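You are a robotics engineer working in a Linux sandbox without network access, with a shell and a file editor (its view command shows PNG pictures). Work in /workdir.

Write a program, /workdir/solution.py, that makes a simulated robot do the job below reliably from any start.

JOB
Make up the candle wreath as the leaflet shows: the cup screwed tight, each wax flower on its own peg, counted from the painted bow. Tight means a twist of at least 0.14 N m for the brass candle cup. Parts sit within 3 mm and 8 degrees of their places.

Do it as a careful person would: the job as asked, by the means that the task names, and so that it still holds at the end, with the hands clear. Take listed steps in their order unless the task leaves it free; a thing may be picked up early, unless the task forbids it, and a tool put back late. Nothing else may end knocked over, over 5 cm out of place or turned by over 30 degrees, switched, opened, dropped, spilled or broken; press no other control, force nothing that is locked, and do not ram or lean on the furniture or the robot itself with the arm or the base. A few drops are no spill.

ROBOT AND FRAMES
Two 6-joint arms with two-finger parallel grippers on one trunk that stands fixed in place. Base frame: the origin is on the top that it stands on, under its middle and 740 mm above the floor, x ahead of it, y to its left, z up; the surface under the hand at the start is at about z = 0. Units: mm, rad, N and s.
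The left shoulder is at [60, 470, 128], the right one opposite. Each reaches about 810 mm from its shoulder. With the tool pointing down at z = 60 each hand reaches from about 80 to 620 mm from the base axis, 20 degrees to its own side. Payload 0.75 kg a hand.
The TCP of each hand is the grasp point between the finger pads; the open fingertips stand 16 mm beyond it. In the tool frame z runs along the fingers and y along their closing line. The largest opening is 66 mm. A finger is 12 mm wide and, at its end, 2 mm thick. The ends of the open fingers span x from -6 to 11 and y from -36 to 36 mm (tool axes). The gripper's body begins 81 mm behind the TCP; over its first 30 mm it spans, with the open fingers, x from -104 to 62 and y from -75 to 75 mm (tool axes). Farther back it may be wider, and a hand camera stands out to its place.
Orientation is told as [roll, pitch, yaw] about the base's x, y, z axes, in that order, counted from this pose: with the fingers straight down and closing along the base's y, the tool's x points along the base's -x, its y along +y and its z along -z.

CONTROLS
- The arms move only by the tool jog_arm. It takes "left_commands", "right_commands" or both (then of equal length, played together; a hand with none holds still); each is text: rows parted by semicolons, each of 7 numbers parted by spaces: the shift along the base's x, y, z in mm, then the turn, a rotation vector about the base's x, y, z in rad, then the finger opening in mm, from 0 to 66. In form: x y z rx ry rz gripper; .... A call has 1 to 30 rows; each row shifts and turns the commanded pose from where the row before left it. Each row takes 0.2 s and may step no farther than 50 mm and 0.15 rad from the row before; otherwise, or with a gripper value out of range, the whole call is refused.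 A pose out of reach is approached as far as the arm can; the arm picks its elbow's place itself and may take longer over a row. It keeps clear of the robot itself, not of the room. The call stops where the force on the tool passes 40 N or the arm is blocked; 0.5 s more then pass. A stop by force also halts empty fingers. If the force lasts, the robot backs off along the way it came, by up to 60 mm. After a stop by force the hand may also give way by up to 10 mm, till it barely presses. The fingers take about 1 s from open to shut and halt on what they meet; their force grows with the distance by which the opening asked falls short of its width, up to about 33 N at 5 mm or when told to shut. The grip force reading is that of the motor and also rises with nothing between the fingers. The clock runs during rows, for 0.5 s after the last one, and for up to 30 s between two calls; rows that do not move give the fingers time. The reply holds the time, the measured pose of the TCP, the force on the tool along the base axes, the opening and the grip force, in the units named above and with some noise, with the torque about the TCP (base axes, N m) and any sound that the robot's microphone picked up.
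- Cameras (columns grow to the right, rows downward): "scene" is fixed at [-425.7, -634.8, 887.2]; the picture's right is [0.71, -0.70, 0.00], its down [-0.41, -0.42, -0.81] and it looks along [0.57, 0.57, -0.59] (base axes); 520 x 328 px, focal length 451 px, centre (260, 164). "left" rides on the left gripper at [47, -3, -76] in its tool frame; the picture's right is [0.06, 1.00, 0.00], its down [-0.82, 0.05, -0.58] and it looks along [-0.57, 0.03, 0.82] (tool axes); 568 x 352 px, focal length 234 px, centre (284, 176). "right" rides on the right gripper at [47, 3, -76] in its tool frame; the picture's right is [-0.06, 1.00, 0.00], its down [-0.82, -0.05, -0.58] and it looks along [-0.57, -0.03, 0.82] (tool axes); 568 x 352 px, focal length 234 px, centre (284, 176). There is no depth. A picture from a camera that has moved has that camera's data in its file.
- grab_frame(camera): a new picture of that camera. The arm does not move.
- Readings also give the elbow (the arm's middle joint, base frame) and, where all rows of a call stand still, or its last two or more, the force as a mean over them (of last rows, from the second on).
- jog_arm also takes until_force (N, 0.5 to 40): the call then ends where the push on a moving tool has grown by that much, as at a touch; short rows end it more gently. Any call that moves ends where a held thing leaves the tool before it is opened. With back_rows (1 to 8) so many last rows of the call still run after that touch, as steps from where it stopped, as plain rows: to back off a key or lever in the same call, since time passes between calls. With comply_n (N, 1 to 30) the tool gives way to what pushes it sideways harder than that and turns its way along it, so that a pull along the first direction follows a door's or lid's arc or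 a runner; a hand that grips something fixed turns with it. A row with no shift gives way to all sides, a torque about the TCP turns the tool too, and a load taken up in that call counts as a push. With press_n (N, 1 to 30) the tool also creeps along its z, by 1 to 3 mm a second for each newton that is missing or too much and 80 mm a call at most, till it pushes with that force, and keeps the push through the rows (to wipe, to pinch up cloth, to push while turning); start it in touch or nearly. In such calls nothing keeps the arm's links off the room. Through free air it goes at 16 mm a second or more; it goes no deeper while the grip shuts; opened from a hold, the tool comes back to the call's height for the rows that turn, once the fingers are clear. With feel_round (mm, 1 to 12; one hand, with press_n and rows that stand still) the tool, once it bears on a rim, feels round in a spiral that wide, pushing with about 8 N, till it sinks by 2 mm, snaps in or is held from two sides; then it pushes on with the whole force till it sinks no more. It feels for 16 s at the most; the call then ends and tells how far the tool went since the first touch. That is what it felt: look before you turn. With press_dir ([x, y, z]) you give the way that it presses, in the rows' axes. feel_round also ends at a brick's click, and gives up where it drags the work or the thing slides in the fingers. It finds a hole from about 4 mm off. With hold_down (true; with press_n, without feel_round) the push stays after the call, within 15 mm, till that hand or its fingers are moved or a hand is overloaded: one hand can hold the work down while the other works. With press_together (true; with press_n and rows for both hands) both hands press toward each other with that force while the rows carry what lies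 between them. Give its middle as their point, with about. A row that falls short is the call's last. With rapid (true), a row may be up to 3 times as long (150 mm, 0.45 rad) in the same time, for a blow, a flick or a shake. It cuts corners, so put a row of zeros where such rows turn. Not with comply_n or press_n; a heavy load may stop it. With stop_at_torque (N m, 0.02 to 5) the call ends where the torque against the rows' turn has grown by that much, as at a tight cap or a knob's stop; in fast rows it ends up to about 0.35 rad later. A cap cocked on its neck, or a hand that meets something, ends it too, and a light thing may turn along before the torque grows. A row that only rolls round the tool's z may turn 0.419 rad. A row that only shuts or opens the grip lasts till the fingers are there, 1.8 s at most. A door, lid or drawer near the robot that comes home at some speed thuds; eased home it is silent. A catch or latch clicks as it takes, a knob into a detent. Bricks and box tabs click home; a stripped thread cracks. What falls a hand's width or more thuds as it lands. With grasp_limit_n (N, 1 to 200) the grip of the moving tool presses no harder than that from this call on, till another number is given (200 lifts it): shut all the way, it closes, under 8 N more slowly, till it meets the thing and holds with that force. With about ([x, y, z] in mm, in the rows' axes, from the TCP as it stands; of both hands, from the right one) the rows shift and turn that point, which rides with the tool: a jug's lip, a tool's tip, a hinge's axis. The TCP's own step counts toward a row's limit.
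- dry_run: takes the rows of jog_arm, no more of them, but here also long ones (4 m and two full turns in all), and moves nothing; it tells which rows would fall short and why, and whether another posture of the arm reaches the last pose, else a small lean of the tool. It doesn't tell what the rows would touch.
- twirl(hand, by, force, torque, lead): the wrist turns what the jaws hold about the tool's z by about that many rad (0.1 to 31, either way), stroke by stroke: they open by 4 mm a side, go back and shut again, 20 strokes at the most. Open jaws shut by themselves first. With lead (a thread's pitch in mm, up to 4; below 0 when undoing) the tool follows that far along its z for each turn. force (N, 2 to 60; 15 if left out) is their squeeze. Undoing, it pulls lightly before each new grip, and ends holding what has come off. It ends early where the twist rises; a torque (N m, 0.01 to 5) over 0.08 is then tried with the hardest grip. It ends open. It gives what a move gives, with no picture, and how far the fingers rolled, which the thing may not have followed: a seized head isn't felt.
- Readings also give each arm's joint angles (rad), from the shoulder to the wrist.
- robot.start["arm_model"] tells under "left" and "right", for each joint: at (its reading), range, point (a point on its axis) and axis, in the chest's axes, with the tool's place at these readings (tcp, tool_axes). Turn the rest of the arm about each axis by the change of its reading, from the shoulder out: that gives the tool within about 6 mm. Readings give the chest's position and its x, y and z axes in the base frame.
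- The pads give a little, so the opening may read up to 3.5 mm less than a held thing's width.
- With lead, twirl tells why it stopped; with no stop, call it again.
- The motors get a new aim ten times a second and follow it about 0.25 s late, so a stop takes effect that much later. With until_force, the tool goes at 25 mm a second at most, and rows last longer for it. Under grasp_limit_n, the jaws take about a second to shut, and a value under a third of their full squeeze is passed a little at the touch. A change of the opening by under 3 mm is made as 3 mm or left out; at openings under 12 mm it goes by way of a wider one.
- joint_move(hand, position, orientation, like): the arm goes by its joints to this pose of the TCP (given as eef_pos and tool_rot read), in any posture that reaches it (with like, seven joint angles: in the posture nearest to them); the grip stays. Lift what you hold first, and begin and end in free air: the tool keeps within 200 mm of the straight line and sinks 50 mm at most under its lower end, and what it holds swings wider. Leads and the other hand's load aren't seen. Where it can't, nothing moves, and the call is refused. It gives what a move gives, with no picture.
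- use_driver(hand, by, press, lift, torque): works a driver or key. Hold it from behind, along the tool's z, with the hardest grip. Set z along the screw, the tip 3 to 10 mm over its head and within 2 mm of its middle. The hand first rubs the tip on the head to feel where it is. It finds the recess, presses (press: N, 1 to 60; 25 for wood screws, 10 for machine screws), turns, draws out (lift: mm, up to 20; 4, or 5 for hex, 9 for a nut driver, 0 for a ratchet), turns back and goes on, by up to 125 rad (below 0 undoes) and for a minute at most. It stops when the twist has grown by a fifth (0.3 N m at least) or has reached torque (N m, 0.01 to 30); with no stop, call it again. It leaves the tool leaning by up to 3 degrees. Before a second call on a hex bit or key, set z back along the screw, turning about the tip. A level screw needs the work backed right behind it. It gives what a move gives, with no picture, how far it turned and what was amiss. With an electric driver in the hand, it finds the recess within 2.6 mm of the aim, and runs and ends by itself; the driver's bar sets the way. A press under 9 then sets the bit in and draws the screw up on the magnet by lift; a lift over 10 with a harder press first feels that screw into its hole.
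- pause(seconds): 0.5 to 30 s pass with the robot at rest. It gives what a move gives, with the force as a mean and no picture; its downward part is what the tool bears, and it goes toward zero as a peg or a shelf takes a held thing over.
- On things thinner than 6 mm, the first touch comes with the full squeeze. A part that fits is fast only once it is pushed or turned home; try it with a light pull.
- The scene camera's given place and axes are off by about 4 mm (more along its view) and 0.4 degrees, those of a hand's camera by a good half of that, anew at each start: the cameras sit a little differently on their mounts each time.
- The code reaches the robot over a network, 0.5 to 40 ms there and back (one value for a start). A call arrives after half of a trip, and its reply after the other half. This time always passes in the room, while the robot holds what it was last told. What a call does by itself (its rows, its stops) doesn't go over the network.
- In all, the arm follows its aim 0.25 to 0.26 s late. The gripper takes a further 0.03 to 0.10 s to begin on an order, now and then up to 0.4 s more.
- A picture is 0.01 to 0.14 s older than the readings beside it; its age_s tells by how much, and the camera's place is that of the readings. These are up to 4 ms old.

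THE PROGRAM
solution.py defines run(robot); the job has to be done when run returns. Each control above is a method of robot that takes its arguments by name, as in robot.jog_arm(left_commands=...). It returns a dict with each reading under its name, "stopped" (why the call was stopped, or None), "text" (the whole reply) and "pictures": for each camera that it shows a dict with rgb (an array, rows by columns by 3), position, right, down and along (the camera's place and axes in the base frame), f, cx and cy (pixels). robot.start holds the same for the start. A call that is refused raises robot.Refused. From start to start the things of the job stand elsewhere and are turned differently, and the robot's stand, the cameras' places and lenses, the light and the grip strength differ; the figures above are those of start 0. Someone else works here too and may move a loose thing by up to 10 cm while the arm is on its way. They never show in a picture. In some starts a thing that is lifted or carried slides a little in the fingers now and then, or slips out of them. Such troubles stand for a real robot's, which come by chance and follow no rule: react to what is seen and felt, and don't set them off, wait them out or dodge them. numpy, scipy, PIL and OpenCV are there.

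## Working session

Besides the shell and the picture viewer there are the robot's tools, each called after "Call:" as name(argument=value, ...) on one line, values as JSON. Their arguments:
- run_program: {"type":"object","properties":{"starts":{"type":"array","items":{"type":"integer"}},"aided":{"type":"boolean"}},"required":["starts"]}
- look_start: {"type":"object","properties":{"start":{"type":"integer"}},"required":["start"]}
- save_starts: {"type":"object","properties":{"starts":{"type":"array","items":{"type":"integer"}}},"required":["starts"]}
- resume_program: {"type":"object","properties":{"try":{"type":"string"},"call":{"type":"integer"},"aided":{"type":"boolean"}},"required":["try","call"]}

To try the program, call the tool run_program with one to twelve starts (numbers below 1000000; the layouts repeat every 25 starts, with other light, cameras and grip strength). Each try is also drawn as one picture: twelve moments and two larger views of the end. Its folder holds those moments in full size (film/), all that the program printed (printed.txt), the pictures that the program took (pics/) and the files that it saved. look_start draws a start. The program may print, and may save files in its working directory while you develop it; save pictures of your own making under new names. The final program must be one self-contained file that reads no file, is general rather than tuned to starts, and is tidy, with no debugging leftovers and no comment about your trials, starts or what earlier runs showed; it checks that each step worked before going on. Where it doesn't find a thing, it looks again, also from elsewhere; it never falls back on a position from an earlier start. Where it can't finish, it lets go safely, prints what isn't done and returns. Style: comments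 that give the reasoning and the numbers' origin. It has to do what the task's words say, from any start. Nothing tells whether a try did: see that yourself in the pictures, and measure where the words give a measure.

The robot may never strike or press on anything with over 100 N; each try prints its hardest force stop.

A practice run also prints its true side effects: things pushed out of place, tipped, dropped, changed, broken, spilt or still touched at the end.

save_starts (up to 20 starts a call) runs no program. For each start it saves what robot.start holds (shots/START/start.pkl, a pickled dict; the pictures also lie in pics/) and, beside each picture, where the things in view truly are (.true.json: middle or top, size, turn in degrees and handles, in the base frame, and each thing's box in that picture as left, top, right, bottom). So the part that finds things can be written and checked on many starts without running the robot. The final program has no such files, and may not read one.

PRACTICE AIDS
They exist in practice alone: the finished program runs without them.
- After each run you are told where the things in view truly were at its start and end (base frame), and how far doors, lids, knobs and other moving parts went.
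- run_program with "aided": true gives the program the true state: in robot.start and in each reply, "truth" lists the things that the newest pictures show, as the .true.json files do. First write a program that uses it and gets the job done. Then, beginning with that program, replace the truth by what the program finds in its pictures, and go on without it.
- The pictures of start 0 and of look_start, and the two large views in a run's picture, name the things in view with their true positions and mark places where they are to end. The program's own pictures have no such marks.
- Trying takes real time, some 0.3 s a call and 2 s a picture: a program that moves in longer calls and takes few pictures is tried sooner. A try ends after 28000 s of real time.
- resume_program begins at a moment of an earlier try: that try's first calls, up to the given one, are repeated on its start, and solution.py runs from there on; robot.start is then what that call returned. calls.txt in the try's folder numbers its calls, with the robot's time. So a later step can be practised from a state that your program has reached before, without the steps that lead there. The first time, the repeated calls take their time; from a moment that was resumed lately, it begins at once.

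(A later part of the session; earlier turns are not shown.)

```bash
cd /workdir && cat src/g_job.py
```

```text
# ------------------------------------------------------------------ looking

class Lookout:
    """Keeps the room's map and the arms' calibration up to date, and takes the hands about."""

    # Looks at the left half of the table as (x, y, z, yaw); together they cover the arm's reach.
    TABLE_LOOKS = ((180, 30, 260, 0.2), (130, 220, 320, -0.3), (300, 380, 320, 1.15), (300, 380, 260, 0.15))

    def __init__(self, robot):
        self.robot = robot
        self.calibration = Calibration()
        self.arms = [Arm(robot, hand, self.calibration) for hand in HANDS]
        self.room = Room()
        self.surveys = 0

    def note(self, *words):
        pass

    def look(self, arm):
        return arm.view(self.robot.grab_frame(camera=arm.hand)["pictures"][arm.hand])

    def travel(self, arm, goal):
        for other in self.arms:
            if other is not arm:
                self.park(other)
        if arm.parked:
            arm.anchor()
        arm.parked = False
        arm.follow(route(self.room, arm, goal))

    def park(self, arm):
        if not arm.parked:
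            arm.follow(route(self.room, arm, tool_pose([300, 440 * arm.side, 260], 0)))
            arm.parked = True

    def glance(self):
        """Finds the leaflet and the board roughly with the scene camera, past the parked arms."""
        for arm in self.arms:
            self.park(arm)
        picture = self.robot.grab_frame(camera="scene")["pictures"]["scene"]
        view = View(picture, camera_pose(picture))
        if self.room.leaflet is None:
            self.room.leaflet, _ = find_leaflet(view, (500, 100, 0), (160, 320, 0.2))
        place, agreement, _ = find_board(view, self.room, (300, 100, 0), (300, 400, np.pi))
        self.room.board = level_pose(*place, BOARD_TOP)
        self.note("glance", place, agreement)

    def poses_over(self, arm, point, leans, distances):
        """Safe poses that have this point in the middle of the picture."""
        posts = self.room.posts()
        for yaw, lean, distance in itertools.product(np.linspace(-2.6, 2.6, 9), leans, distances):
            pose = tool_pose([0, 0, 0], arm.heading(point) + yaw, lean)
            camera = pose @ arm.mount
            pose = shifted(pose, point - camera[:3, 3] - camera[:3, 2] * distance)
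            pose = shifted(pose, UP * max(0, self.room.cruise + 19 - carry(pose, arm.shape)[:, 2].min()))
            pose = arm.within_reach(pose, 575)
            # Before calibration the hand may be 30 mm from where it is read.
            if arm.strain(pose) < 0.7 and self.room.clearance(arm.points(pose, arm.shape), posts) > 30:
                yield pose

    def board_poses(self, arm, leans, distances):
        """Poses over the board, each with the view that it would give and the pegs in that."""
        for pose in self.poses_over(arm, self.room.board[:3, 3], leans, distances):
            view = self.foresee(arm, pose)
            numbers = np.flatnonzero(view.sample(view.free, carry(self.room.board, PEG_MIDDLES)[None])[0] > 0.9)
            if len(numbers) > 5:
                yield pose, view, numbers

    def foresee(self, arm, pose):
        view = arm.blank
        view.pose, view.joints = pose @ arm.mount, arm.link.joints(pose) - arm.zeros
        return view

    def calibration_poses(self, arm):
        """The five poses from which the pegs tell most about this arm."""
        options = [(pose, self.calibration.information(arm, view, numbers))
                   for pose, view, numbers in self.board_poses(arm, (-0.6, -0.3, 0, 0.3), (210, 280, 360))]
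        known, chosen = np.linalg.inv(self.calibration.spread), []
        while options and len(chosen) < 5:
            pose, information = options.pop(np.argmax([np.linalg.slogdet(known + option[1])[1] for option in options]))
            known = known + information
            chosen.append(pose)
        return sorted(chosen, key=lambda pose: arm.polar(pose)[3])

    def learn(self, arm, view):
        """Improves the calibration from the pegs in this view. True if they fitted."""
        # 48 mm allow for the uncalibrated hand; less than half a peg's pitch of yaw keeps the count right.
        place, agreement, share = find_board(view, self.room, self.calibration.state[24:], (48, 48, 0.1))
        learnt = self.calibration.learn(arm, view, *find_pegs(view, carry(level_pose(*place, BOARD_TOP), PEG_MIDDLES), 18))
        self.note("learn", (place - self.calibration.state[24:]) * [1, 1, 57], agreement, share, learnt)
        self.room.board = level_pose(*self.calibration.state[24:], BOARD_TOP)
        return learnt

    def calibrate(self, arm):
        """All five looks have to agree; if they don't, the board has moved, and they are made anew."""
        before = self.calibration.state.copy(), self.calibration.spread.copy()
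        for attempt in range(4):
            if attempt or self.room.board is None:
                self.calibration.state, self.calibration.spread = before[0].copy(), before[1].copy()
                self.glance()
                self.calibration.forget_board(place_of(self.room.board))
            misfits = 0
            for pose in self.calibration_poses(arm):
                self.travel(arm, pose)
                view = self.look(arm)
                misfits += not self.learn(arm, view)
            if misfits <= attempt // 2:
                return
        raise Setback("the board's pegs don't show well enough")

    def notice(self, view):
        """Brings the map of the loose parts up to date from a view. Closer views count for more."""
        room, free, seen = self.room, view.free, []
        fitted = [view.shape(seat.kind.outline + room.foot(seat), 3) for seat in room.fitted]
        view.free = unhidden = free * ~np.any(fitted + [leaflet_shape(view, room)], axis=0)
        for kind in KINDS:
            view.free = unhidden * ~view.shape(carry(room.board, circle(BOARD_RADIUS - 2)))
            seen += [self.enter(kind, foot, view.scale(foot)) for foot in find_parts(view, kind, 0.0) if room.on_table(foot)]
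            view.free = unhidden
            if room.missing(kind) or any(part.kind is kind and part.foot[2] > 0 for part in room.loose):
                seen += [self.enter(kind, foot, view.scale(foot)) for foot in find_parts(view, kind, BOARD_TOP)
                         if flat(foot - room.board[:3, 3]) < BOARD_RADIUS - 5]
        for part in room.loose:
            if part not in seen and plain_sight(view, part.foot) and view.sample(unhidden, (part.kind.outline + part.foot)[None]).mean() > 0.9:
                part.credit -= view.scale(part.foot)
        room.loose = [part for part in room.loose if part.credit > 0]
        view.free = free

    def enter(self, kind, foot, weight):
        part = next((part for part in self.room.loose if part.kind is kind and flat(part.foot - foot) < 35), None)
        if part is None:
            self.room.loose.append(part := Part(kind, foot, 0.0))
        if weight > 0.7 * part.credit or flat(part.foot - foot) > 12:
            part.foot = foot
        part.credit = min(1.2, part.credit + weight)
        return part

    def survey(self, arm, learning=False):
        """Looks over this arm's half of the table, each time from somewhere else."""
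        swing = (0.0, 0.6, -0.6)[self.surveys // 2 % 3]
        self.surveys += 1
        arm.opening = 66.0
        for x, y, z, yaw in self.TABLE_LOOKS:
            pose = tool_pose([x, y * arm.side, z], (yaw + swing) * arm.side, -0.3)
            if self.room.clearance(arm.points(pose, OPEN_HAND), self.room.posts()) > 15 and arm.strain(pose) < 1.3:
                self.travel(arm, pose)
                view = self.look(arm)
                if learning:
                    self.learn(arm, view)
                self.notice(view)

    def looker(self, point):
        """The arm that best looks at a point; the one that is out already is preferred."""
        arm = min(self.arms, key=lambda arm: flat(point - arm.link.shoulder) + 100 * arm.parked + 150 * bool(arm.load))
        arm.opening = 0.0 if arm.load else 66.0
        return arm

    def search(self, point):
        """Looks round a place from two sides."""
        arm = self.looker(point)
        poses = list(self.poses_over(arm, point, (-0.4,), (290,)))
        for pose in poses[len(poses) // 4::len(poses) // 2 + 1]:
            self.travel(arm, pose)
            self.notice(self.look(arm))

    def review(self):
        """Finds the board anew, wherever it has got to, and returns a view of all of it."""
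        for attempt in range(6):
            middle = self.room.board[:3, 3]
            arm = self.looker(middle)
            options = [(len(numbers) - view.slant(middle) - 0.3 * abs(arm.polar(pose)[3] - arm.polar(arm.pose)[3] - attempt), pose)
                       for pose, view, numbers in self.board_poses(arm, (-0.45, -0.3, 0), (290,))]
            if options:
                self.travel(arm, max(options, key=lambda option: option[0])[1])
                view = self.look(arm)
                place, agreement, share = find_board(view, self.room, place_of(self.room.board), (120, 120, np.pi))
                self.note("review", place * [1, 1, 57.3], agreement, share)
                if agreement > 0.5:
                    self.room.board = level_pose(*place, BOARD_TOP)
                    if share > 0.9 - 0.05 * attempt:
                        self.notice(view)
                        return view
                    continue
            self.glance()
        raise Setback("the board isn't to be found")
```

```bash
cd /workdir && cat src/h_work.py; cat exp_base.py exp.py mk.sh brief.sh
```

```text
# ------------------------------------------------------------------ the job

class Job(Lookout):
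    def __init__(self, robot):
        super().__init__(robot)
        self.users = list(itertools.product(self.arms, LEANS))
        self.tight = False
        self.wound = 0.0  # how far the cup has been turned on its thread, in rad
        self.idling = []  # the wrist's torque while the cup ran freely
        self.setbacks = dict.fromkeys(SEATS, 0)

    # ---- taking up

    def straddle(self, arm, kind, foot, yaw, lean, rise):
        """Brings the open fingers down on either side of a part."""
        grasp = tool_pose(foot + UP * kind.grip, yaw, lean)
        arm.move_over(grasp, rise)
        height = arm.lower(grasp, (0, 0, 0), 1.2)
        self.note("straddle", -arm.miss(grasp), gap(arm.pose, grasp)[3:] * 57)
        if height > 6:  # the table may be met that much early; a part's top is higher
            raise Setback(f"the fingers met something on their way down to the {kind.name}")

    def shut(self, arm, kind):
        arm.grip(0)
        if not arm.holds(kind):
            arm.grip(kind.opening)
            raise Setback(f"the fingers didn't close on the {kind.name}")

    def pick(self, arm, part, lean, seat):
        room, kind = self.room, part.kind
        arm.opening = kind.opening
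        # The first look is from a height that is safe whatever has been moved, the second from close by.
        for rise, row in ((room.cruise + 16 - kind.grip, 85), (LOOK_RISE + 4 * (kind is CANDLE), 65)):
            foot = part.foot
            cost, yaw = stance(room, arm, foot, kind, lean, part)
            if cost > HOPELESS:
                raise Setback(f"there is no room round the {kind.name}")
            self.travel(arm, arm.lookout(tool_pose(foot + UP * kind.grip, yaw, lean), foot + UP * kind.face, rise, row))
            above = self.look(arm)
            self.notice(above)
            self.note("above", cost, part.foot - foot, part.credit)
            if flat(part.foot - foot) > 15:
                raise Setback(f"the {kind.name} isn't where it was")
        foot, agreement = measure_part(above, kind, part.foot)
        if agreement < 0.5:
            raise Setback(f"the {kind.name} isn't where it was")
        self.straddle(arm, kind, foot, yaw, lean, rise)

        # The arm's height may be a few mm out. Two sights from different sides tell by how much;
        # after that, one slanting sight tells where the shut fingers have pushed the part.
        beside = self.look(arm)
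        seeming, agreement = (measure_in_depth if kind.rims else measure_part)(beside, kind, foot)
        if not kind.rims:
            slopes = [ray / ray[2] for ray in (foot + UP * kind.face - view.pose[:3, 3] for view in (above, beside))]
            apart = slopes[1] - slopes[0]
            seeming = foot + slopes[0] * np.clip((foot - seeming) @ apart / (apart @ apart), -6, 6)
        self.note("beside", seeming - foot, agreement)
        if agreement < 0.45:
            raise Setback(f"the {kind.name} isn't between the fingers")
        height = foot[2] + (seeming[2] - foot[2]) * (1.0 if kind.rims else 0.6)  # a flower's is only good to 2 mm
        arm.lower(tool_pose(np.r_[seeming[:2], height + kind.grip], yaw, lean), (0, 0, 0), 3.0)
        self.shut(arm, kind)
        held = self.look(arm)
        seeming, agreement = measure_part(held, kind, seeming)
        arm.load = Load(seat, lean, held, np.r_[seeming[:2], height])
        self.note("held", arm.load.foot, agreement, arm.width)
        room.loose = [other for other in room.loose if other is not part]

    def placing_costs(self, seat):
        """For each (arm, lean) the cost of setting the part down, and the cost from which on it is better
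        handed over by way of the table: a second grasp is worth avoiding, but not at any price."""
        costs = {user: stance(self.room, user[0], self.room.foot(seat), seat.kind, user[1], seat)[0] for user in self.users}
        return costs, min(costs.values()) + 3

    def fetch(self, seat):
        """Takes up a part for this seat."""
        room, kind = self.room, seat.kind
        parts = sorted((part for part in room.loose if part.kind is kind), key=lambda part: -part.credit)[:room.wanted(kind)]
        if not parts:
            for arm in self.arms:
                self.survey(arm)
            raise Setback(f"no {kind.name} was in sight")
        placing, relay = self.placing_costs(seat)
        cost, part, (arm, lean) = min(
            ((stance(room, user[0], part.foot, kind, user[1], part)[0] + min(placing[user], relay), part, user)
             for part in parts for user in self.users), key=lambda plan: plan[0])
        self.note("PLAN", seat.name, arm.hand, lean, cost, "direct" if placing[arm, lean] <= relay else "relay")
        self.scene = part.foot
        if cost > HOPELESS:
            raise Setback(f"no hand can take the {kind.name} to its seat")
        self.pick(arm, part, lean, seat)

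    # ---- setting down

    def check_load(self, arm):
        """Looks, and tells whether the load still sits in the fingers as it did."""
        load = arm.load
        if not arm.holds(load.kind):
            raise Setback(f"the {load.kind.name} has slipped out")
        view = self.look(arm)
        shift, likeness = find_slide(load.view, view, carry(view.tool, load.outline))
        self.note("slide", shift, likeness, arm.width)
        return view

    def bring(self, arm, foot, thing, rise):
        """Takes the load over a place so that the camera sees that past it. Returns the view and the yaw."""
        load = arm.load
        cost, yaw = stance(self.room, arm, foot, load.kind, load.planned, thing)
        if cost > HOPELESS:
            raise Setback(f"there is no room to set the {load.kind.name} down")
        target, row = (self.room.board[:3, 3] + UP * CUP.height, 50) if thing in (RING_SEAT, CANDLE_SEAT) else (foot, 35)
        self.travel(arm, arm.lookout(load.tool_pose(foot, yaw), target, rise, row))
        return self.check_load(arm), yaw

    def set_down(self, arm, foot, yaw, entry, rise):
        """Lowers the load onto a place until it bears. Returns how high its foot is over the place."""
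        goal, point = arm.load.tool_pose(foot, yaw), arm.load.foot
        arm.move_over(goal, rise)
        arm.lower(goal, point, entry + 1)  # from there on a correction would drag the work
        self.note("hover", -arm.miss(goal, point), gap(arm.pose, goal)[3:] * 57)
        arm.bear(3)
        self.note("down", -arm.miss(goal, point))
        self.check_load(arm)
        return -arm.miss(goal, point)[2]

    def let_go(self, arm):
        kind, arm.load = arm.load.kind, None
        arm.grip(kind.release)

    def put_aside(self, arm, taker):
        """Stands the load on a bare place, where `taker` (arm, lean) can take it up."""
        kind = arm.load.kind
        part = Part(kind, free_spot(self.room, kind, [(arm, arm.load.planned), taker]))
        view, yaw = self.bring(arm, part.foot, part, self.room.cruise)
        self.notice(view)
        if self.room.clearance(part.foot[None], self.room.posts()) < kind.radius + 20:
            raise Setback("the bare place has been taken")
        self.set_down(arm, part.foot, yaw, 2, 50)
        self.let_go(arm)
        self.room.loose.append(part)

    def place(self, arm, seat):
        room, kind = self.room, seat.kind
        foot, rise = room.foot(seat), LOOK_RISE + 4 if seat is not CUP_SEAT else 45
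        for _ in range(3):
            view, yaw = self.bring(arm, foot, seat, rise)
            place, agreement, share = find_board(view, room, place_of(room.board), (16, 16, 0))
            self.note("board", place - place_of(room.board), agreement, share)
            before, foot = foot, find_seat(view, level_pose(*place, BOARD_TOP), seat) if agreement > 0.4 else None
            if foot is None:
                raise Setback("the board isn't where it was")
            self.note("seat", foot - before)
            room.board = shifted(room.board, foot - room.foot(seat))
            if flat(foot - before) < 6:
                break
        # Where it bears on a rim instead of going in, it is lifted and tried a little to each side.
        for offset in [np.zeros(3), np.zeros(3), *circle(1.8, 0, 6)[[0, 3, 1, 4, 2, 5]]]:
            height = self.set_down(arm, foot + offset, yaw, seat.entry, rise)
            if height < 3.5:
                break
            rise = seat.entry + 25
        else:
            arm.load.trusted = False
            raise Setback(f"the {kind.name} didn't go down onto its seat")
        room.fitted.append(seat)
        if seat is CUP_SEAT:
            arm.load, self.wound = None, 0.0
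            self.screw(arm, holding=True)
        else:
            self.let_go(arm)

    def deliver(self, arm):
        """Takes the load to its seat, or else to where it can be taken there from."""
        load = arm.load
        placing, relay = self.placing_costs(load.seat)
        self.scene = self.room.foot(load.seat)
        if load.trusted and placing[arm, load.planned] <= relay:
            self.place(arm, load.seat)
            self.inspect()
        else:
            self.put_aside(arm, min(placing, key=placing.get))

    # ---- screwing

    def regrip(self, arm, roll):
        """Lets go of the cup, winds the wrist back to `roll` and takes the cup again where it now stands."""
        foot = self.room.board[:3, 3] + UP * max(0.0, CUP_SEAT.place[2] - self.wound / (2 * np.pi))  # 1 mm a turn
        yaw = arm.heading(foot) - roll
        arm.grip(66)
        if flat(arm.pose[:3, 3] - foot) < 15:
            arm.move(shifted(arm.pose, UP * 30))
        else:
            self.travel(arm, tool_pose(foot + UP * (CUP.grip + 30), yaw))
        arm.move_over(tool_pose(foot + UP * CUP.grip, yaw), 30)
        seen, agreement = measure_part(self.look(arm), CUP, foot)
        self.note("regrip", seen - foot, agreement)
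        if agreement < 0.9:
            raise Setback("the cup isn't where it was")
        self.room.board = shifted(self.room.board, seen - foot)
        self.straddle(arm, CUP, seen, yaw, 0, 30)
        self.shut(arm, CUP)

    def stroke(self, arm):
        """Turns the cup on as far as the wrist goes. True if it meets resistance before that.
        A light push keeps the board from turning along."""
        while (left := STROKE - arm.joints[5]) > 0.1:
            step = 0.145 if self.wound < 22 else 0.06  # slowly over the last of the thread's four turns
            before = arm.joints[5]
            try:
                arm.jog([arm.roll(step)] * min(18, round(left / step)), press_n=2, press_dir=[0, 0, -1], stop_at_torque=0.08)
                self.idling.append(arm.twist)
            except Setback:
                return True
            finally:
                self.wound += arm.joints[5] - before
        return False

    def tighten(self, arm):
        """Turns on in small steps, bearing down on the board, until the twist is well over what is asked.
        The reading scatters by 0.04 N m, so three in a row are averaged."""
        twists = []
        arm.press(6, 6, hold_down=True)
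        for _ in range(20):
            arm.press(6, 4, arm.roll(0.025), hold_down=True)
            twists.append(arm.twist - np.median(self.idling or [0.1]))
            self.note("tighten", arm.joints[5], twists[-1], arm.pose[2, 3])
            if len(twists) > 2 and np.mean(twists[-3:]) > 0.22:
                return arm.pose[2, 3] > BOARD_TOP + 18  # fingertips that rub on the board would add to the twist
        return False

    def screw(self, arm, holding):
        for _ in range(8):
            if not holding:
                self.regrip(arm, -STROKE)
            resisted, holding = self.stroke(arm), False
            self.note("stroke", self.wound, resisted, arm.pose[:3, 3] - self.room.board[:3, 3], np.array(self.idling[-2:]))
            if resisted:
                self.regrip(arm, -1.0)
                self.tight = self.tighten(arm)
                if self.tight:
                    return arm.grip(66)
        raise Setback("the cup doesn't get tight")

    # ---- checking and going on

    def inspect(self):
        """Checks that each part that was fitted is on its seat. One that isn't counts as loose again."""
        view = self.review()
        for seat in list(self.room.fitted):
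            foot = self.room.foot(seat)
            seen, agreement = measure_part(view, seat.kind, foot)
            self.note("inspect", seat.name, seen - foot, agreement, match_part(view, seat.kind, foot)[2])

    def next_seat(self):
        """The leaflet's order; of the flowers, those far from the arms first, while there is most room."""
        for stage in ([CUP_SEAT], PEG_SEATS, [RING_SEAT], [CANDLE_SEAT]):
            left = [seat for seat in stage if seat not in self.room.fitted or seat is CUP_SEAT and not self.tight]
            if left:
                return max(left, key=lambda seat: (-self.setbacks[seat], min(
                    flat(self.room.foot(seat) - arm.link.shoulder) for arm in self.arms)))

    def recover(self):
        """After a setback: lets go of what isn't a load, and looks at what has become of things."""
        for arm in self.arms:
            if arm.load and not arm.holds(arm.load.kind):
                arm.load, self.scene = None, arm.pose[:3, 3] * [1, 1, 0]
            if arm.opening == 0 and not arm.load:
                arm.grip(min(66.0, arm.width + 12))
        if flat(self.scene - self.room.board[:3, 3]) > BOARD_RADIUS:
            self.search(self.scene)
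        self.inspect()

    def work(self):
        for arm in self.arms:
            self.calibrate(arm)
            self.survey(arm, learning=True)
        self.note('map',[(p.kind.name,p.foot[:2].round(),round(p.credit,1)) for p in self.room.loose])
        troubled = False
        for _ in range(120):
            holder = next((arm for arm in self.arms if arm.load), None)
            seat = holder.load.seat if holder else self.next_seat()
            if seat is None or self.setbacks[seat] > 7:
                return
            try:
                if troubled:
                    self.recover()
                elif holder:
                    self.deliver(holder)
                elif seat in self.room.fitted:
                    placing, _ = self.placing_costs(seat)
                    self.screw(min(placing, key=placing.get)[0], holding=False)
                else:
                    self.fetch(seat)
                troubled = False
            except Setback as setback:
                self.note("SETBACK", setback)
                print(f"{seat.name}: {setback}")
                self.setbacks[seat] += 1
                troubled = True

import pickle, traceback, sys
np.set_printoptions(precision=2,suppress=True,linewidth=190,threshold=100000)
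class Spy:
    def __init__(s,robot): s.r=robot; s.start=robot.start; s.Refused=robot.Refused; s.truth=robot.start.get('truth'); s.n=0; s.t=0; s.known={}; s.pic=None
    def __getattr__(s,name):
        def call(**kw):
            r=getattr(s.r,name)(**kw); s.n+=1; s.t=r.get('t',s.t)
            if name=='grab_frame': s.truth=r.get('truth'); s.pic=r['pictures'][kw['camera']]
            else:
                odd=[l for l in r['text'].split('\n') if not l.startswith(('t:','left_','right_','chest','left joints','right joints','every row'))]
                if odd or r['stopped']: LOG.write(f"   # {s.n} {name} {r.get('t')} {r['stopped']} {odd}\n")
            return r
        return call
def true_leaflet(T):
    t=[t for t in T if 'leaflet' in t['name']]
    if not t: return None
    t=t[0]; P=level_pose(*t['centre'][:2],np.radians(t['yaw']+90)); return shifted(P,-96*P[:3,0])
def true_board(T):
    t=[t for t in T if 'board' in t['name']]
    return np.r_[t[0]['centre'][:2],np.radians(t[0]['yaw']-90)] if t else None
def true_kind(t):
    for k in KINDS[::-1]:
        if t['name'].endswith(k.name): return k
def fmt(w):
    return f'{w:.2f}' if isinstance(w,(float,np.floating)) else str(w)
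class Exp(Job):
    def __init__(s,robot):
        Job.__init__(s,Spy(robot)); s.log=[]; s.tag=''
    def note(s,*w):
        LOG.write(f'{s.robot.n:4d} {s.robot.t:6.1f} v{len(s.log)-1} '+' '.join(map(fmt,w))+'\n'); LOG.flush()
        if s.log: s.log[-1]['tag']+=' '+str(w[0])
        if w[0] in ('stroke','regrip','tighten') and AIDED:
            a=[a for a in s.arms if not a.parked][0]
            if w[0]!='regrip': s.robot.grab_frame(camera=a.hand)
            s.tell('cup','board')
        if w[0] in ('hover','slide','held') and AIDED and any(a.load for a in s.arms):
            a=[a for a in s.arms if a.load][0]
            if w[0]=='hover': s.robot.grab_frame(camera=a.hand)
            s.judge(a)
    def judge(s,a):
        k=a.load.kind; p=carry(a.pose,a.load.foot); t=s.true(k.name,p); b=true_board(s.robot.truth)
        if t is None or b is None: return
        c=np.array(t['centre']); d=min([c-carry(level_pose(*b,20),q.place) for q in SEATS if q.kind is k],key=flat)
        LOG.write(f"          truth: off seat {d[:2]} foot z {t['foot_top_z'][0]} (est {p[2]:.1f}) tilt {t['tilt']} board {b*[1,1,57.3]} F {a.reply[a.hand+'_force']}\n")
    def record(s,hand,**kw):
        p=dict(s.robot.pic); p['rgb']=cv2.imencode('.png',np.asarray(p['rgb']))[1]
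        s.log.append(dict(tag=s.tag,hand=hand,pic=p,truth=s.robot.truth,state=s.calibration.state.copy(),t=s.robot.t,n=s.robot.n,board=s.room.board,leaflet=s.room.leaflet,
            fitted=[SEATS.index(q) for q in s.room.fitted],loose=[(q.kind.name,q.foot,q.credit) for q in s.room.loose],**kw))
    def look(s,arm):
        v=Job.look(s,arm); L=arm.load
        s.record(arm.hand,joints=arm.joints.copy(),width=arm.width,pose=v.pose.copy(),tool=arm.pose,reading=arm.reading.copy(),angles=arm.reply[arm.hand+'_joint angles'],load=L and dict(kind=L.kind.name,foot=L.foot,lean=L.lean,outline=L.outline)); return v
    def glance(s):
        try: Job.glance(s)
        finally: s.record('scene')
    def true(s,n,near=None):
        T=[t for t in s.robot.truth or [] if t['name'].endswith(n)]
        if near is not None: T.sort(key=lambda t:flat(np.array(t['centre'][:2])-near[:2]))
        return T[0] if T else None
    def show(s,a,*msg):
        s.note(*msg,'p',a.pose[:3,3],'q6',a.joints[5],'F',a.reply[a.hand+'_force'],'M',a.reply[a.hand+'_wrist_torque'],'w',a.width,a.reply[a.hand+'_grasp_force'])
    def tell(s,*names,near=None):
        T=[(n,s.true(n,near)) for n in names]
        LOG.write('          truth '+' '.join(f"{n} {t['centre']} yaw {t['yaw']} tilt {t['tilt']} z {t['foot_top_z'][0]}" for n,t in T if t)+'\n')
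def run(robot):
    global LOG,AIDED
    LOG=open('log.txt','w'); AIDED='truth' in robot.start
    x=Exp(robot)
    try: experiment(x)
    except Exception: traceback.print_exc(file=sys.stdout)
    LOG.close()
    pickle.dump(dict(start=robot.start,log=x.log,extra=getattr(x,'extra',None),state=x.calibration.state,spread=x.calibration.spread),open('log.pkl','wb'))
TRACE=False
_jog=Arm.jog
def traced(a,rows,**o):
    q0=a.joints.copy(); pt=a.load.foot if a.load else np.zeros(3); p0=carry(a.pose,pt)
    try: _jog(a,rows,**o)
    finally: LOG.write(f"      j{len(rows):2d} {o.get('press_n','-')} asked {np.round(np.sum(rows,0)[:3],1)} got {np.round(carry(a.pose,pt)-p0,1)} z {carry(a.pose,pt)[2]:.1f} dq {np.round((a.joints-q0)*1e3).astype(int)} F {np.round(a.reply[a.hand+'_force']).astype(int)} w {a.width}\n")
Arm.jog=traced
def experiment(x):
    x.work()
    for a in x.arms: x.park(a)
cat src/*.py exp_base.py exp.py > solution.py
# brief.sh run from to
awk "/$2/,/${3:-NEVER}/" runs/$1/log.txt | grep -vE "^      j|above|board \[.*\] 0\.[0-9]+ 0\.[0-9]+$" | sed -E 's/^ *[0-9]+ +[0-9.]+ v[0-9]+ //; s/ board \[[^]]*\] F.*//; s/ +/ /g; s/truth: off seat/T/g; s/foot z/z/g; s/\[ /[/g; s/ \]/]/g; s/([0-9]\.[0-9])[0-9]/\1/g' | awk '/PLAN/{printf "\n%s\n",$0;next}{printf "%s | ",$0}'
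```

Call:
run_program(starts=[4,8,9,10], aided=true)

```text
start 4: the program ran to its end; ended at 1138 s after 899 calls; force stops 0; side effects: none; picture: runs/024_start4/film.png
truly, at the start (base frame, mm): wreath board middle [175.0, 37.0, 15.0], turned -85.0 degrees; wreath rose middle [357.0, 421.0, 20.0], turned -21.0 degrees; wreath succulent middle [148.0, -192.0, 15.0], turned 169.0 degrees; wreath peony middle [372.0, -46.0, 16.0], turned 119.0 degrees; wreath daisy middle [127.0, 323.0, 10.0], turned 46.0 degrees; wreath succulent middle [253.0, 381.0, 15.0], turned 156.0 degrees; wreath rose middle [341.0, -216.0, 20.0], turned -22.0 degrees; wreath blossom middle [381.0, 210.0, 12.0], turned -34.0 degrees; wreath succulent middle [95.0, -121.0, 15.0], turned 71.0 degrees; wreath peony middle [99.0, 231.0, 16.0], turned 57.0 degrees; pillar candle middle [408.0, -267.0, 39.0], turned 65.0 degrees; china drip ring middle [236.0, 253.0, 6.0], turned 91.0 degrees; brass candle cup middle [425.0, -174.0, 13.0], turned 165.0 degrees; candle wreath leaflet middle [531.0, 133.0, 133.0], turned -87.0 degrees; tall upright middle [365.0, -537.0, 107.0], turned -90.0 degrees; short upright middle [315.0, -537.0, 65.0], turned -90.0 degrees
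truly, at the end (base frame, mm): wreath board middle [176.0, 38.0, 15.0], turned -85.0 degrees; wreath rose middle [119.0, -15.0, 40.0], turned -96.0 degrees; wreath succulent middle [160.0, -37.0, 35.0], turned -128.0 degrees; wreath peony middle [207.0, -33.0, 36.0], turned 30.0 degrees; wreath daisy middle [241.0, -2.0, 30.0], turned -40.0 degrees; wreath succulent middle [252.0, 44.0, 35.0], turned 116.0 degrees; wreath rose middle [235.0, 88.0, 40.0], turned 62.0 degrees; wreath blossom middle [195.0, 112.0, 32.0], turned -31.0 degrees; wreath succulent middle [148.0, 110.0, 35.0], turned -3.0 degrees; wreath peony middle [112.0, 80.0, 36.0], turned 55.0 degrees; pillar candle middle [176.0, 37.0, 73.0], turned 105.0 degrees; china drip ring middle [176.0, 37.0, 52.0], turned 71.0 degrees; brass candle cup middle [176.0, 38.0, 33.0], turned -3.0 degrees; tall upright middle [365.0, -537.0, 107.0], turned -90.0 degrees; short upright middle [315.0, -537.0, 65.0], turned -90.0 degrees; tall upright middle [365.0, -593.0, 107.0], turned -90.0 degrees
peony on peg 3: the peony isn't where it was
candle in the cup: stopped in row 5 (right hand): the held thing left the tool; the commanded pose is now the measured one

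start 8: the program ran to its end; ended at 934 s after 642 calls; force stops 0; side effects: wreath flower2 is still touched; picture: runs/024_start8/film.png
truly, at the start (base frame, mm): wreath board middle [310.0, 110.0, 15.0], turned -90.0 degrees; wreath rose middle [377.0, 488.0, 20.0], turned 87.0 degrees; wreath succulent middle [277.0, -57.0, 15.0], turned -109.0 degrees; wreath peony middle [456.0, -141.0, 16.0], turned 179.0 degrees; wreath daisy middle [215.0, 303.0, 10.0], turned 32.0 degrees; wreath succulent middle [68.0, 122.0, 15.0], turned 127.0 degrees; wreath rose middle [180.0, -256.0, 20.0], turned 87.0 degrees; wreath blossom middle [340.0, 283.0, 12.0], turned -129.0 degrees; wreath succulent middle [187.0, -195.0, 15.0], turned -106.0 degrees; wreath peony middle [165.0, -2.0, 16.0], turned 89.0 degrees; pillar candle middle [451.0, 67.0, 39.0], turned 83.0 degrees; china drip ring middle [461.0, 458.0, 6.0], turned 83.0 degrees; brass candle cup middle [365.0, -80.0, 13.0], turned 99.0 degrees; candle wreath leaflet middle [593.0, 135.0, 133.0], turned -90.0 degrees; tall upright middle [415.0, -487.0, 107.0], turned -90.0 degrees; short upright middle [365.0, -487.0, 65.0], turned -90.0 degrees
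truly, at the end (base frame, mm): wreath board middle [310.0, 109.0, 15.0], turned -90.0 degrees; wreath rose middle [288.0, 36.0, 40.0], turned 48.0 degrees; wreath succulent middle [372.0, 154.0, 35.0], turned 141.0 degrees; wreath peony middle [302.0, -439.0, 256.0], turned 138.0 degrees; wreath daisy middle [387.0, 109.0, 30.0], turned -4.0 degrees; wreath succulent middle [335.0, 36.0, 35.0], turned 158.0 degrees; wreath rose middle [335.0, 182.0, 40.0], turned 143.0 degrees; wreath blossom middle [340.0, 283.0, 12.0], turned -129.0 degrees; wreath succulent middle [187.0, -195.0, 15.0], turned -106.0 degrees; wreath peony middle [372.0, 64.0, 36.0], turned 57.0 degrees; pillar candle middle [451.0, 67.0, 39.0], turned 83.0 degrees; china drip ring middle [461.0, 458.0, 6.0], turned 83.0 degrees; brass candle cup middle [310.0, 109.0, 33.0], turned -103.0 degrees; tall upright middle [415.0, -487.0, 107.0], turned -90.0 degrees; short upright middle [365.0, -487.0, 65.0], turned -90.0 degrees; short upright middle [365.0, -543.0, 65.0], turned -90.0 degrees
cup on the stud: the cup isn't where it was
peony on peg 9: the board isn't where it was
peony on peg 9: the board isn't where it was
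peony on peg 9: the board isn't where it was
peony on peg 9: the board isn't where it was
peony on peg 9: the board isn't where it was
peony on peg 9: the board isn't where it was
peony on peg 9: the board isn't where it was
peony on peg 9: the board isn't where it was

start 9: the program ran to its end; ended at 109 s after 61 calls; force stops 0; side effects: none; picture: runs/024_start9/film.png
truly, at the start (base frame, mm): wreath board middle [351.0, 56.0, 15.0], turned -148.0 degrees; wreath rose middle [407.0, 261.0, 20.0], turned 60.0 degrees; wreath succulent middle [316.0, -171.0, 15.0], turned -105.0 degrees; wreath peony middle [413.0, -211.0, 16.0], turned -172.0 degrees; wreath daisy middle [499.0, 357.0, 10.0], turned 11.0 degrees; wreath succulent middle [266.0, 285.0, 15.0], turned 170.0 degrees; wreath rose middle [237.0, -202.0, 20.0], turned -28.0 degrees; wreath blossom middle [507.0, 253.0, 12.0], turned 23.0 degrees; wreath succulent middle [151.0, -132.0, 15.0], turned 126.0 degrees; pillar candle middle [527.0, -237.0, 39.0], turned 56.0 degrees; china drip ring middle [418.0, 468.0, 6.0], turned -91.0 degrees; brass candle cup middle [161.0, -22.0, 13.0], turned -73.0 degrees; candle wreath leaflet middle [658.0, 48.0, 133.0], turned -92.0 degrees
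truly, at the end (base frame, mm): wreath board middle [351.0, 56.0, 15.0], turned -148.0 degrees; wreath rose middle [407.0, 261.0, 20.0], turned 60.0 degrees; wreath succulent middle [316.0, -171.0, 15.0], turned -105.0 degrees; wreath peony middle [413.0, -211.0, 16.0], turned -172.0 degrees; wreath daisy middle [499.0, 357.0, 10.0], turned 11.0 degrees; wreath succulent middle [266.0, 285.0, 15.0], turned 170.0 degrees; wreath rose middle [237.0, -202.0, 20.0], turned -28.0 degrees; wreath blossom middle [507.0, 253.0, 12.0], turned 23.0 degrees; wreath succulent middle [151.0, -132.0, 15.0], turned 126.0 degrees; wreath peony middle [212.0, 452.0, 16.0], turned 65.0 degrees; pillar candle middle [527.0, -237.0, 39.0], turned 56.0 degrees; china drip ring middle [418.0, 468.0, 6.0], turned -91.0 degrees; brass candle cup middle [161.0, -22.0, 13.0], turned -73.0 degrees; tall upright middle [465.0, -537.0, 107.0], turned -90.0 degrees; short upright middle [415.0, -537.0, 65.0], turned -90.0 degrees; header sign middle [290.0, -550.0, 31.0], turned -90.0 degrees
cup on the stud: no cup was in sight
Traceback (most recent call last):
  File "solution.py", line 1475, in run
    try: experiment(x)
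         ~~~~~~~~~~^^^
  File "solution.py", line 1487, in experiment
    x.work()
    ~~~~~~^^
  File "solution.py", line 1393, in work
    self.recover()
    ~~~~~~~~~~~~^^
  File "solution.py", line 1376, in recover
    if flat(self.scene - self.room.board[:3, 3]) > BOARD_RADIUS:
            ^^^^^^^^^^
AttributeError: 'Exp' object has no attribute 'scene'

start 10: the program ran to its end; ended at 110 s after 61 calls; force stops 0; side effects: none; picture: runs/024_start10/film.png
truly, at the start (base frame, mm): wreath board middle [366.0, 72.0, 15.0], turned -97.0 degrees; wreath rose middle [381.0, 253.0, 20.0], turned -167.0 degrees; wreath succulent middle [221.0, -89.0, 15.0], turned 36.0 degrees; wreath peony middle [327.0, -144.0, 16.0], turned 80.0 degrees; wreath daisy middle [290.0, 329.0, 10.0], turned 24.0 degrees; wreath succulent middle [589.0, 272.0, 15.0], turned -23.0 degrees; wreath rose middle [289.0, -210.0, 20.0], turned 116.0 degrees; wreath blossom middle [507.0, 224.0, 12.0], turned -86.0 degrees; wreath succulent middle [432.0, -198.0, 15.0], turned -89.0 degrees; wreath peony middle [381.0, 479.0, 16.0], turned -179.0 degrees; pillar candle middle [459.0, -269.0, 39.0], turned -48.0 degrees; china drip ring middle [433.0, 368.0, 6.0], turned 11.0 degrees; brass candle cup middle [132.0, -9.0, 13.0], turned 126.0 degrees; candle wreath leaflet middle [653.0, -3.0, 133.0], turned -91.0 degrees
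truly, at the end (base frame, mm): wreath board middle [366.0, 72.0, 15.0], turned -97.0 degrees; wreath rose middle [381.0, 253.0, 20.0], turned -167.0 degrees; wreath succulent middle [221.0, -89.0, 15.0], turned 36.0 degrees; wreath peony middle [327.0, -144.0, 16.0], turned 80.0 degrees; wreath daisy middle [290.0, 329.0, 10.0], turned 24.0 degrees; wreath succulent middle [589.0, 272.0, 15.0], turned -23.0 degrees; wreath rose middle [289.0, -210.0, 20.0], turned 116.0 degrees; wreath blossom middle [507.0, 224.0, 12.0], turned -86.0 degrees; wreath succulent middle [432.0, -198.0, 15.0], turned -89.0 degrees; wreath peony middle [381.0, 479.0, 16.0], turned -179.0 degrees; pillar candle middle [459.0, -269.0, 39.0], turned -48.0 degrees; china drip ring middle [433.0, 368.0, 6.0], turned 11.0 degrees; brass candle cup middle [132.0, -9.0, 13.0], turned 126.0 degrees; tall upright middle [465.0, -537.0, 107.0], turned -90.0 degrees; short upright middle [415.0, -537.0, 65.0], turned -90.0 degrees; header sign middle [290.0, -550.0, 31.0], turned -90.0 degrees
cup on the stud: no cup was in sight
Traceback (most recent call last):
  File "solution.py", line 1475, in run
    try: experiment(x)
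         ~~~~~~~~~~^^^
  File "solution.py", line 1487, in experiment
    x.work()
    ~~~~~~^^
  File "solution.py", line 1393, in work
    self.recover()
    ~~~~~~~~~~~~^^
  File "solution.py", line 1376, in recover
    if flat(self.scene - self.room.board[:3, 3]) > BOARD_RADIUS:
            ^^^^^^^^^^
AttributeError: 'Exp' object has no attribute 'scene'
```

```bash
cd /workdir && grep -vE "^      j" runs/024_start4/log.txt | awk '/PLAN candle/,0' | cut -c1-200 | head -70; echo; grep -E "slide" runs/024_start4/log.txt runs/024_start8/log.txt | sed -E 's/.*slide//' | tr -s ' ' | tr '\n' ';'
```

```text
 781  994.6 v109 PLAN candle in the cup right 0.15 0.36 direct
 785 1002.1 v110 above 0.18 [ 6.2 -2.7  0. ] 1.20
 787 1003.4 v111 above 0.18 [0.68 0.07 0.  ] 1.20
 802 1020.6 v111 straddle [-0.19  0.44  0.53] [-0.5   0.4   1.61]
 803 1020.6 v112 beside [-0.03  1.82 -1.  ] 0.59
 805 1022.4 v113 held [ 6.83 -1.09 50.59] 0.59 36.70
          truth: off seat [ 233. -307.] foot z 0.0 (est -1.0) tilt 0 board [ 176.     38.   -175.01] F [-0.8, -1.2, 5.2]
   # 806 jog_arm 1024.6 stopped in row 5 (right hand): the held thing left the tool; the commanded pose is now the measured one ['stopped in row 5 (right hand): the held thing left the tool; the comma
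 806 1024.6 v113 SETBACK stopped in row 5 (right hand): the held thing left the tool; the commanded pose is now the measured one
 813 1038.9 v116 review [ 185.23   40.42 -174.65] 0.86 0.98
 813 1038.9 v116 inspect cup on the stud [-1.25 -1.69  0.  ] 1.31 1.00
 813 1038.9 v116 inspect daisy on peg 4 [-1.  -1.5  0. ] 0.93 1.00
 813 1038.9 v116 inspect succulent on peg 5 [-1. -3.  0.] 0.72 1.00
 813 1038.9 v116 inspect rose on peg 1 [-1.12 -0.38  0.  ] 0.89 1.00
 813 1038.9 v116 inspect succulent on peg 2 [-0.5  1.   0. ] 0.74 1.00
 813 1038.9 v116 inspect rose on peg 6 [ 0. -1.  0.] 0.95 1.00
 813 1038.9 v116 inspect peony on peg 9 [0. 0. 0.] 0.90 1.00
 813 1038.9 v116 inspect blossom on peg 7 [ 0.62 -3.62  0.  ] 0.88 0.95
 813 1038.9 v116 inspect succulent on peg 8 [ 0.5 -1.   0. ] 0.70 1.00
 813 1038.9 v116 inspect peony on peg 3 [-1.   -0.12  0.  ] 0.93 0.90
 813 1038.9 v116 inspect drip ring on the cup [ 0.69 -1.81  0.  ] 1.64 1.00
 813 1038.9 v116 PLAN candle in the cup right 0.15 0.36 direct
 815 1045.3 v117 above 0.18 [-2.45 -1.62  0.  ] 1.20
 817 1046.6 v118 above 0.18 [0.3  0.19 0.  ] 1.20
 833 1065.0 v118 straddle [-0.2   0.25 -0.52] [-0.34  0.64  1.03]
 834 1065.0 v119 beside [ 0.14  2.01 -1.  ] 0.57
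 836 1066.3 v120 held [ 8.49 -1.01 49.74] 0.58 36.70
          truth: off seat [ 238. -315.] foot z 0.0 (est -1.0) tilt 0 board [ 176.     38.   -175.01] F [-1.4, -0.7, 3.4]
 838 1070.5 v121 slide [0 0] 0.71 36.70
          truth: off seat [0. 5.] foot z 88.0 (est 89.2) tilt 2 board [ 176.     38.   -175.01] F [-2.3, -10.4, -3.4]
 838 1070.5 v121 board [3. 1. 0.] 0.79 0.38
 838 1070.5 v121 seat [ 1.44 -1.75  0.  ]
 848 1080.3 v121 hover [ 0.41  0.12 24.12] [-0.03 -0.04  0.84]
          truth: off seat [ 2. -2.] foot z 58.0 (est 59.1) tilt 1 board [ 176.     38.   -175.01] F [1.7, 4.8, 1.2]
 852 1085.6 v121 down [ 0.69  2.04 12.1 ]
 853 1085.6 v122 slide [0 1] 0.50 36.70
          truth: off seat [3. 0.] foot z 46.0 (est 47.1) tilt 1 board [ 176.     38.   -175.01] F [0.0, -0.2, 5.7]
 860 1092.5 v122 hover [-0.13 -0.02 23.48] [ 0.06 -0.09  0.15]
          truth: off seat [ 2. -2.] foot z 57.0 (est 58.5) tilt 2 board [ 176.     38.   -175.01] F [0.1, 3.0, 1.5]
 864 1097.8 v122 down [ 1.06  1.34 12.05]
 865 1097.8 v123 slide [0 1] 0.45 36.70
          truth: off seat [ 3. -1.] foot z 45.0 (est 47.0) tilt 2 board [ 176.     38.   -175.01] F [-0.1, 3.5, 5.2]
 876 1107.9 v123 hover [ 0.04  0.2  22.21] [-0.29  0.21  0.03]
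          truth: off seat [ 4. -2.] foot z 55.0 (est 57.2) tilt 2 board [ 176.     38.   -175.01] F [0.6, 6.7, 1.4]
 880 1113.2 v123 down [ 0.6   1.4  12.17]
 881 1113.2 v124 slide [0 1] 0.47 36.70
          truth: off seat [ 4. -1.] foot z 46.0 (est 47.2) tilt 1 board [ 176.     38.   -175.01] F [-1.4, -2.3, 3.7]
 887 1119.8 v124 hover [ 0.42 -0.59 24.08] [0.57 0.09 0.13]
          truth: off seat [ 0. -2.] foot z 57.0 (est 59.1) tilt 3 board [ 176.     38.   -175.01] F [-0.8, -4.2, 0.1]
 894 1130.4 v124 down [-0.68  2.97  1.16]
 895 1130.4 v125 slide [0 1] 0.24 36.40
          truth: off seat [-1.  1.] foot z 34.0 (est 36.2) tilt 2 board [ 176.     38.   -175.01] F [-0.2, -0.2, 4.7]
 898 1133.4 v126 review [ 181.67   39.67 -175.37] 0.83 1.00
 898 1133.4 v126 inspect cup on the stud [2.5  3.44 0.  ] 0.51 1.00
 898 1133.4 v126 inspect daisy on peg 4 [0. 0. 0.] 0.93 1.00
 898 1133.4 v126 inspect succulent on peg 5 [0. 0. 0.] 0.66 1.00
 898 1133.4 v126 inspect rose on peg 1 [ 2.  -0.5  0. ] 0.92 1.00
 898 1133.4 v126 inspect succulent on peg 2 [1.5 1.5 0. ] 0.77 1.00
 898 1133.4 v126 inspect rose on peg 6 [0.5 1.  0. ] 0.90 1.00
 898 1133.4 v126 inspect peony on peg 9 [1. 0. 0.] 0.93 1.00
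 898 1133.4 v126 inspect blossom on peg 7 [0. 0. 0.] 0.83 1.00
 898 1133.4 v126 inspect succulent on peg 8 [0. 0. 0.] 0.73 1.00
 898 1133.4 v126 inspect peony on peg 3 [1.5 0.5 0. ] 0.93 1.00
 898 1133.4 v126 inspect drip ring on the cup [ 1.19 -2.06  0.  ] 0.70 1.00
 898 1133.4 v126 inspect candle in the cup [1.44 0.56 0.  ] 1.09 1.00

 [0 7] 0.29 44.80; [1 7] 0.29 44.80; [0 0] 0.72 38.60; [0 0] 0.71 38.60; [0 0] 0.71 38.60; [-1 -1] 0.49 34.40; [-1 -1] 0.43 34.40; [0 0] 0.88 35.60; [0 1] 0.87 35.30; [-3 0] 0.53 34.20; [-2 -2] 0.60 33.90; [0 0] 0.91 37.00; [1 4] 0.76 36.70; [1 7] 0.63 36.70; [2 9] 0.57 36.70; [2 8] 0.57 36.70; [0 0] 0.94 38.90; [0 0] 0.91 38.90; [0 0] 0.88 36.70; [0 0] 0.89 36.70; [0 0] 0.88 36.70; [0 0] 0.88 36.70; [0 0] 0.90 36.70; [ 0 -2] 0.60 33.60; [ 0 -2] 0.52 33.30; [0 0] 0.64 37.00; [0 0] 0.59 37.00; [0 0] 0.40 56.60; [0 0] 0.45 56.60; [0 0] 0.71 36.70; [0 1] 0.50 36.70; [0 1] 0.45 36.70; [0 1] 0.47 36.70; [0 1] 0.24 36.40; [0 0] 0.59 45.20; [0 0] 0.65 45.20; [-1 0] 0.36 44.80; [0 0] 0.28 44.80; [0 0] 0.80 35.20; [0 0] 0.78 35.20; [0 0] 0.88 38.80; [0 0] 0.85 38.80; [0 0] 0.94 35.20; [0 0] 0.92 35.20; [0 0] 0.86 38.40; [0 0] 0.87 38.40; [-1 0] 0.37 34.80; [0 1] 0.29 34.80; [0 0] 0.94 36.40; [0 0] 0.92 36.40; [0 0] 0.94 36.80; [0 0] 0.93 36.80; [0 0] 0.94 36.80; [0 0] 0.86 38.80; [0 0] 0.86 38.80; [0 0] 0.86 38.80; [0 0] 0.85 38.80; [0 0] 0.86 38.80; [0 0] 0.86 38.80; [0 0] 0.86 38.80; [0 0] 0.86 38.80;
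```

```bash
cd /workdir && grep -vE "^      j" runs/024_start8/log.txt | awk '/PLAN peony on peg 9/,0' | cut -c1-170 | head -50
```

```text
 564  768.2 v88 PLAN peony on peg 9 right 0.30 2.30 direct
 568  775.6 v89 above 0.72 [-1.94 -1.74  0.  ] 1.20
 570  777.0 v90 above 0.72 [ 0.22 -0.03  0.  ] 1.20
 580  788.3 v90 straddle [ 0.01 -0.08  0.85] [-0.33  0.45 -0.02]
 581  788.3 v91 beside [ 0.27  0.23 -0.68] 0.92
 583  789.8 v92 held [ 6.66 -0.46 19.76] 0.88 38.80
          truth: off seat [ 120.9 -178.1] foot z 0.0 (est -0.4) tilt 0 board [ 310.    109.   -180.01] F [0.2, -0.3, 5.9]
 585  793.5 v93 slide [0 0] 0.86 38.80
          truth: off seat [-14.24 -33.47] foot z 78.0 (est 78.4) tilt 0 board [ 310.    109.   -180.01] F [0.4, 2.3, 2.7]
 585  793.5 v93 board [8. 2. 0.] 0.71 0.25
 585  793.5 v93 SETBACK the board isn't where it was
 589  802.8 v94 review [ 307.7   109.58 -144.76] 0.71 0.97
 589  802.8 v94 inspect cup on the stud [-0.31 -1.44  0.  ] 1.07 1.00
 589  802.8 v94 inspect succulent on peg 2 [0.5 1.  0. ] 0.79 1.00
 589  802.8 v94 inspect peony on peg 3 [0. 0. 0.] 0.90 1.00
 589  802.8 v94 inspect rose on peg 1 [2.5  0.38 0.  ] 0.89 0.94
 589  802.8 v94 inspect daisy on peg 4 [0. 0. 0.] 0.94 1.00
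 589  802.8 v94 inspect succulent on peg 5 [ 0.5 -1.5  0. ] 0.77 1.00
 589  802.8 v94 inspect rose on peg 6 [0. 0. 0.] 0.94 0.91
 593  812.8 v95 slide [0 0] 0.86 38.80
          truth: off seat [-15.24 -36.47] foot z 79.0 (est 78.9) tilt 1 board [ 310.    109.   -180.01] F [-0.1, 3.4, 3.0]
 593  812.8 v95 board [3. 2. 0.] 0.76 0.26
 593  812.8 v95 SETBACK the board isn't where it was
 597  822.3 v96 review [ 307.7   109.58 -144.76] 0.71 0.97
 597  822.3 v96 inspect cup on the stud [-1.    1.38  0.  ] 1.03 1.00
 597  822.3 v96 inspect succulent on peg 2 [0.5 1.  0. ] 0.79 1.00
 597  822.3 v96 inspect peony on peg 3 [-1.   0.5  0. ] 0.90 1.00
 597  822.3 v96 inspect rose on peg 1 [1.38 1.   0.  ] 0.89 0.93
 597  822.3 v96 inspect daisy on peg 4 [0. 0. 0.] 0.93 1.00
 597  822.3 v96 inspect succulent on peg 5 [-0.5 -1.   0. ] 0.76 1.00
 597  822.3 v96 inspect rose on peg 6 [-0.12 -0.5   0.  ] 0.93 0.92
 601  832.4 v97 slide [0 0] 0.86 38.80
          truth: off seat [-15.24 -35.47] foot z 79.0 (est 79.0) tilt 1 board [ 310.    109.   -180.01] F [1.2, 3.3, 3.7]
 601  832.4 v97 board [3. 2. 0.] 0.76 0.26
 601  832.4 v97 SETBACK the board isn't where it was
 605  841.3 v98 review [ 306.7   110.58 -144.05] 0.69 0.97
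 605  841.3 v98 inspect cup on the stud [-0.31 -0.25  0.  ] 1.17 1.00
 605  841.3 v98 inspect succulent on peg 2 [0. 0. 0.] 0.78 1.00
 605  841.3 v98 inspect peony on peg 3 [ 0.12 -1.62  0.  ] 0.86 1.00
 605  841.3 v98 inspect rose on peg 1 [1.25 0.25 0.  ] 0.87 1.00
 605  841.3 v98 inspect daisy on peg 4 [ 1.5 -2.   0. ] 0.91 1.00
 605  841.3 v98 inspect succulent on peg 5 [ 1.  -2.5  0. ] 0.81 0.98
 605  841.3 v98 inspect rose on peg 6 [ 1.5 -2.   0. ] 0.93 0.90
 609  850.7 v99 slide [0 0] 0.85 38.80
          truth: off seat [-17.24 -34.47] foot z 80.0 (est 79.8) tilt 0 board [ 310.    109.   -180.01] F [0.3, 1.7, 3.2]
 609  850.7 v99 board [6. 1. 0.] 0.72 0.25
 609  850.7 v99 SETBACK the board isn't where it was
 613  860.2 v100 review [ 307.7   110.58 -144.76] 0.71 0.97
 613  860.2 v100 inspect cup on the stud [-0.31 -1.94  0.  ] 1.05 1.00
 613  860.2 v100 inspect succulent on peg 2 [0. 0. 0.] 0.78 1.00
```

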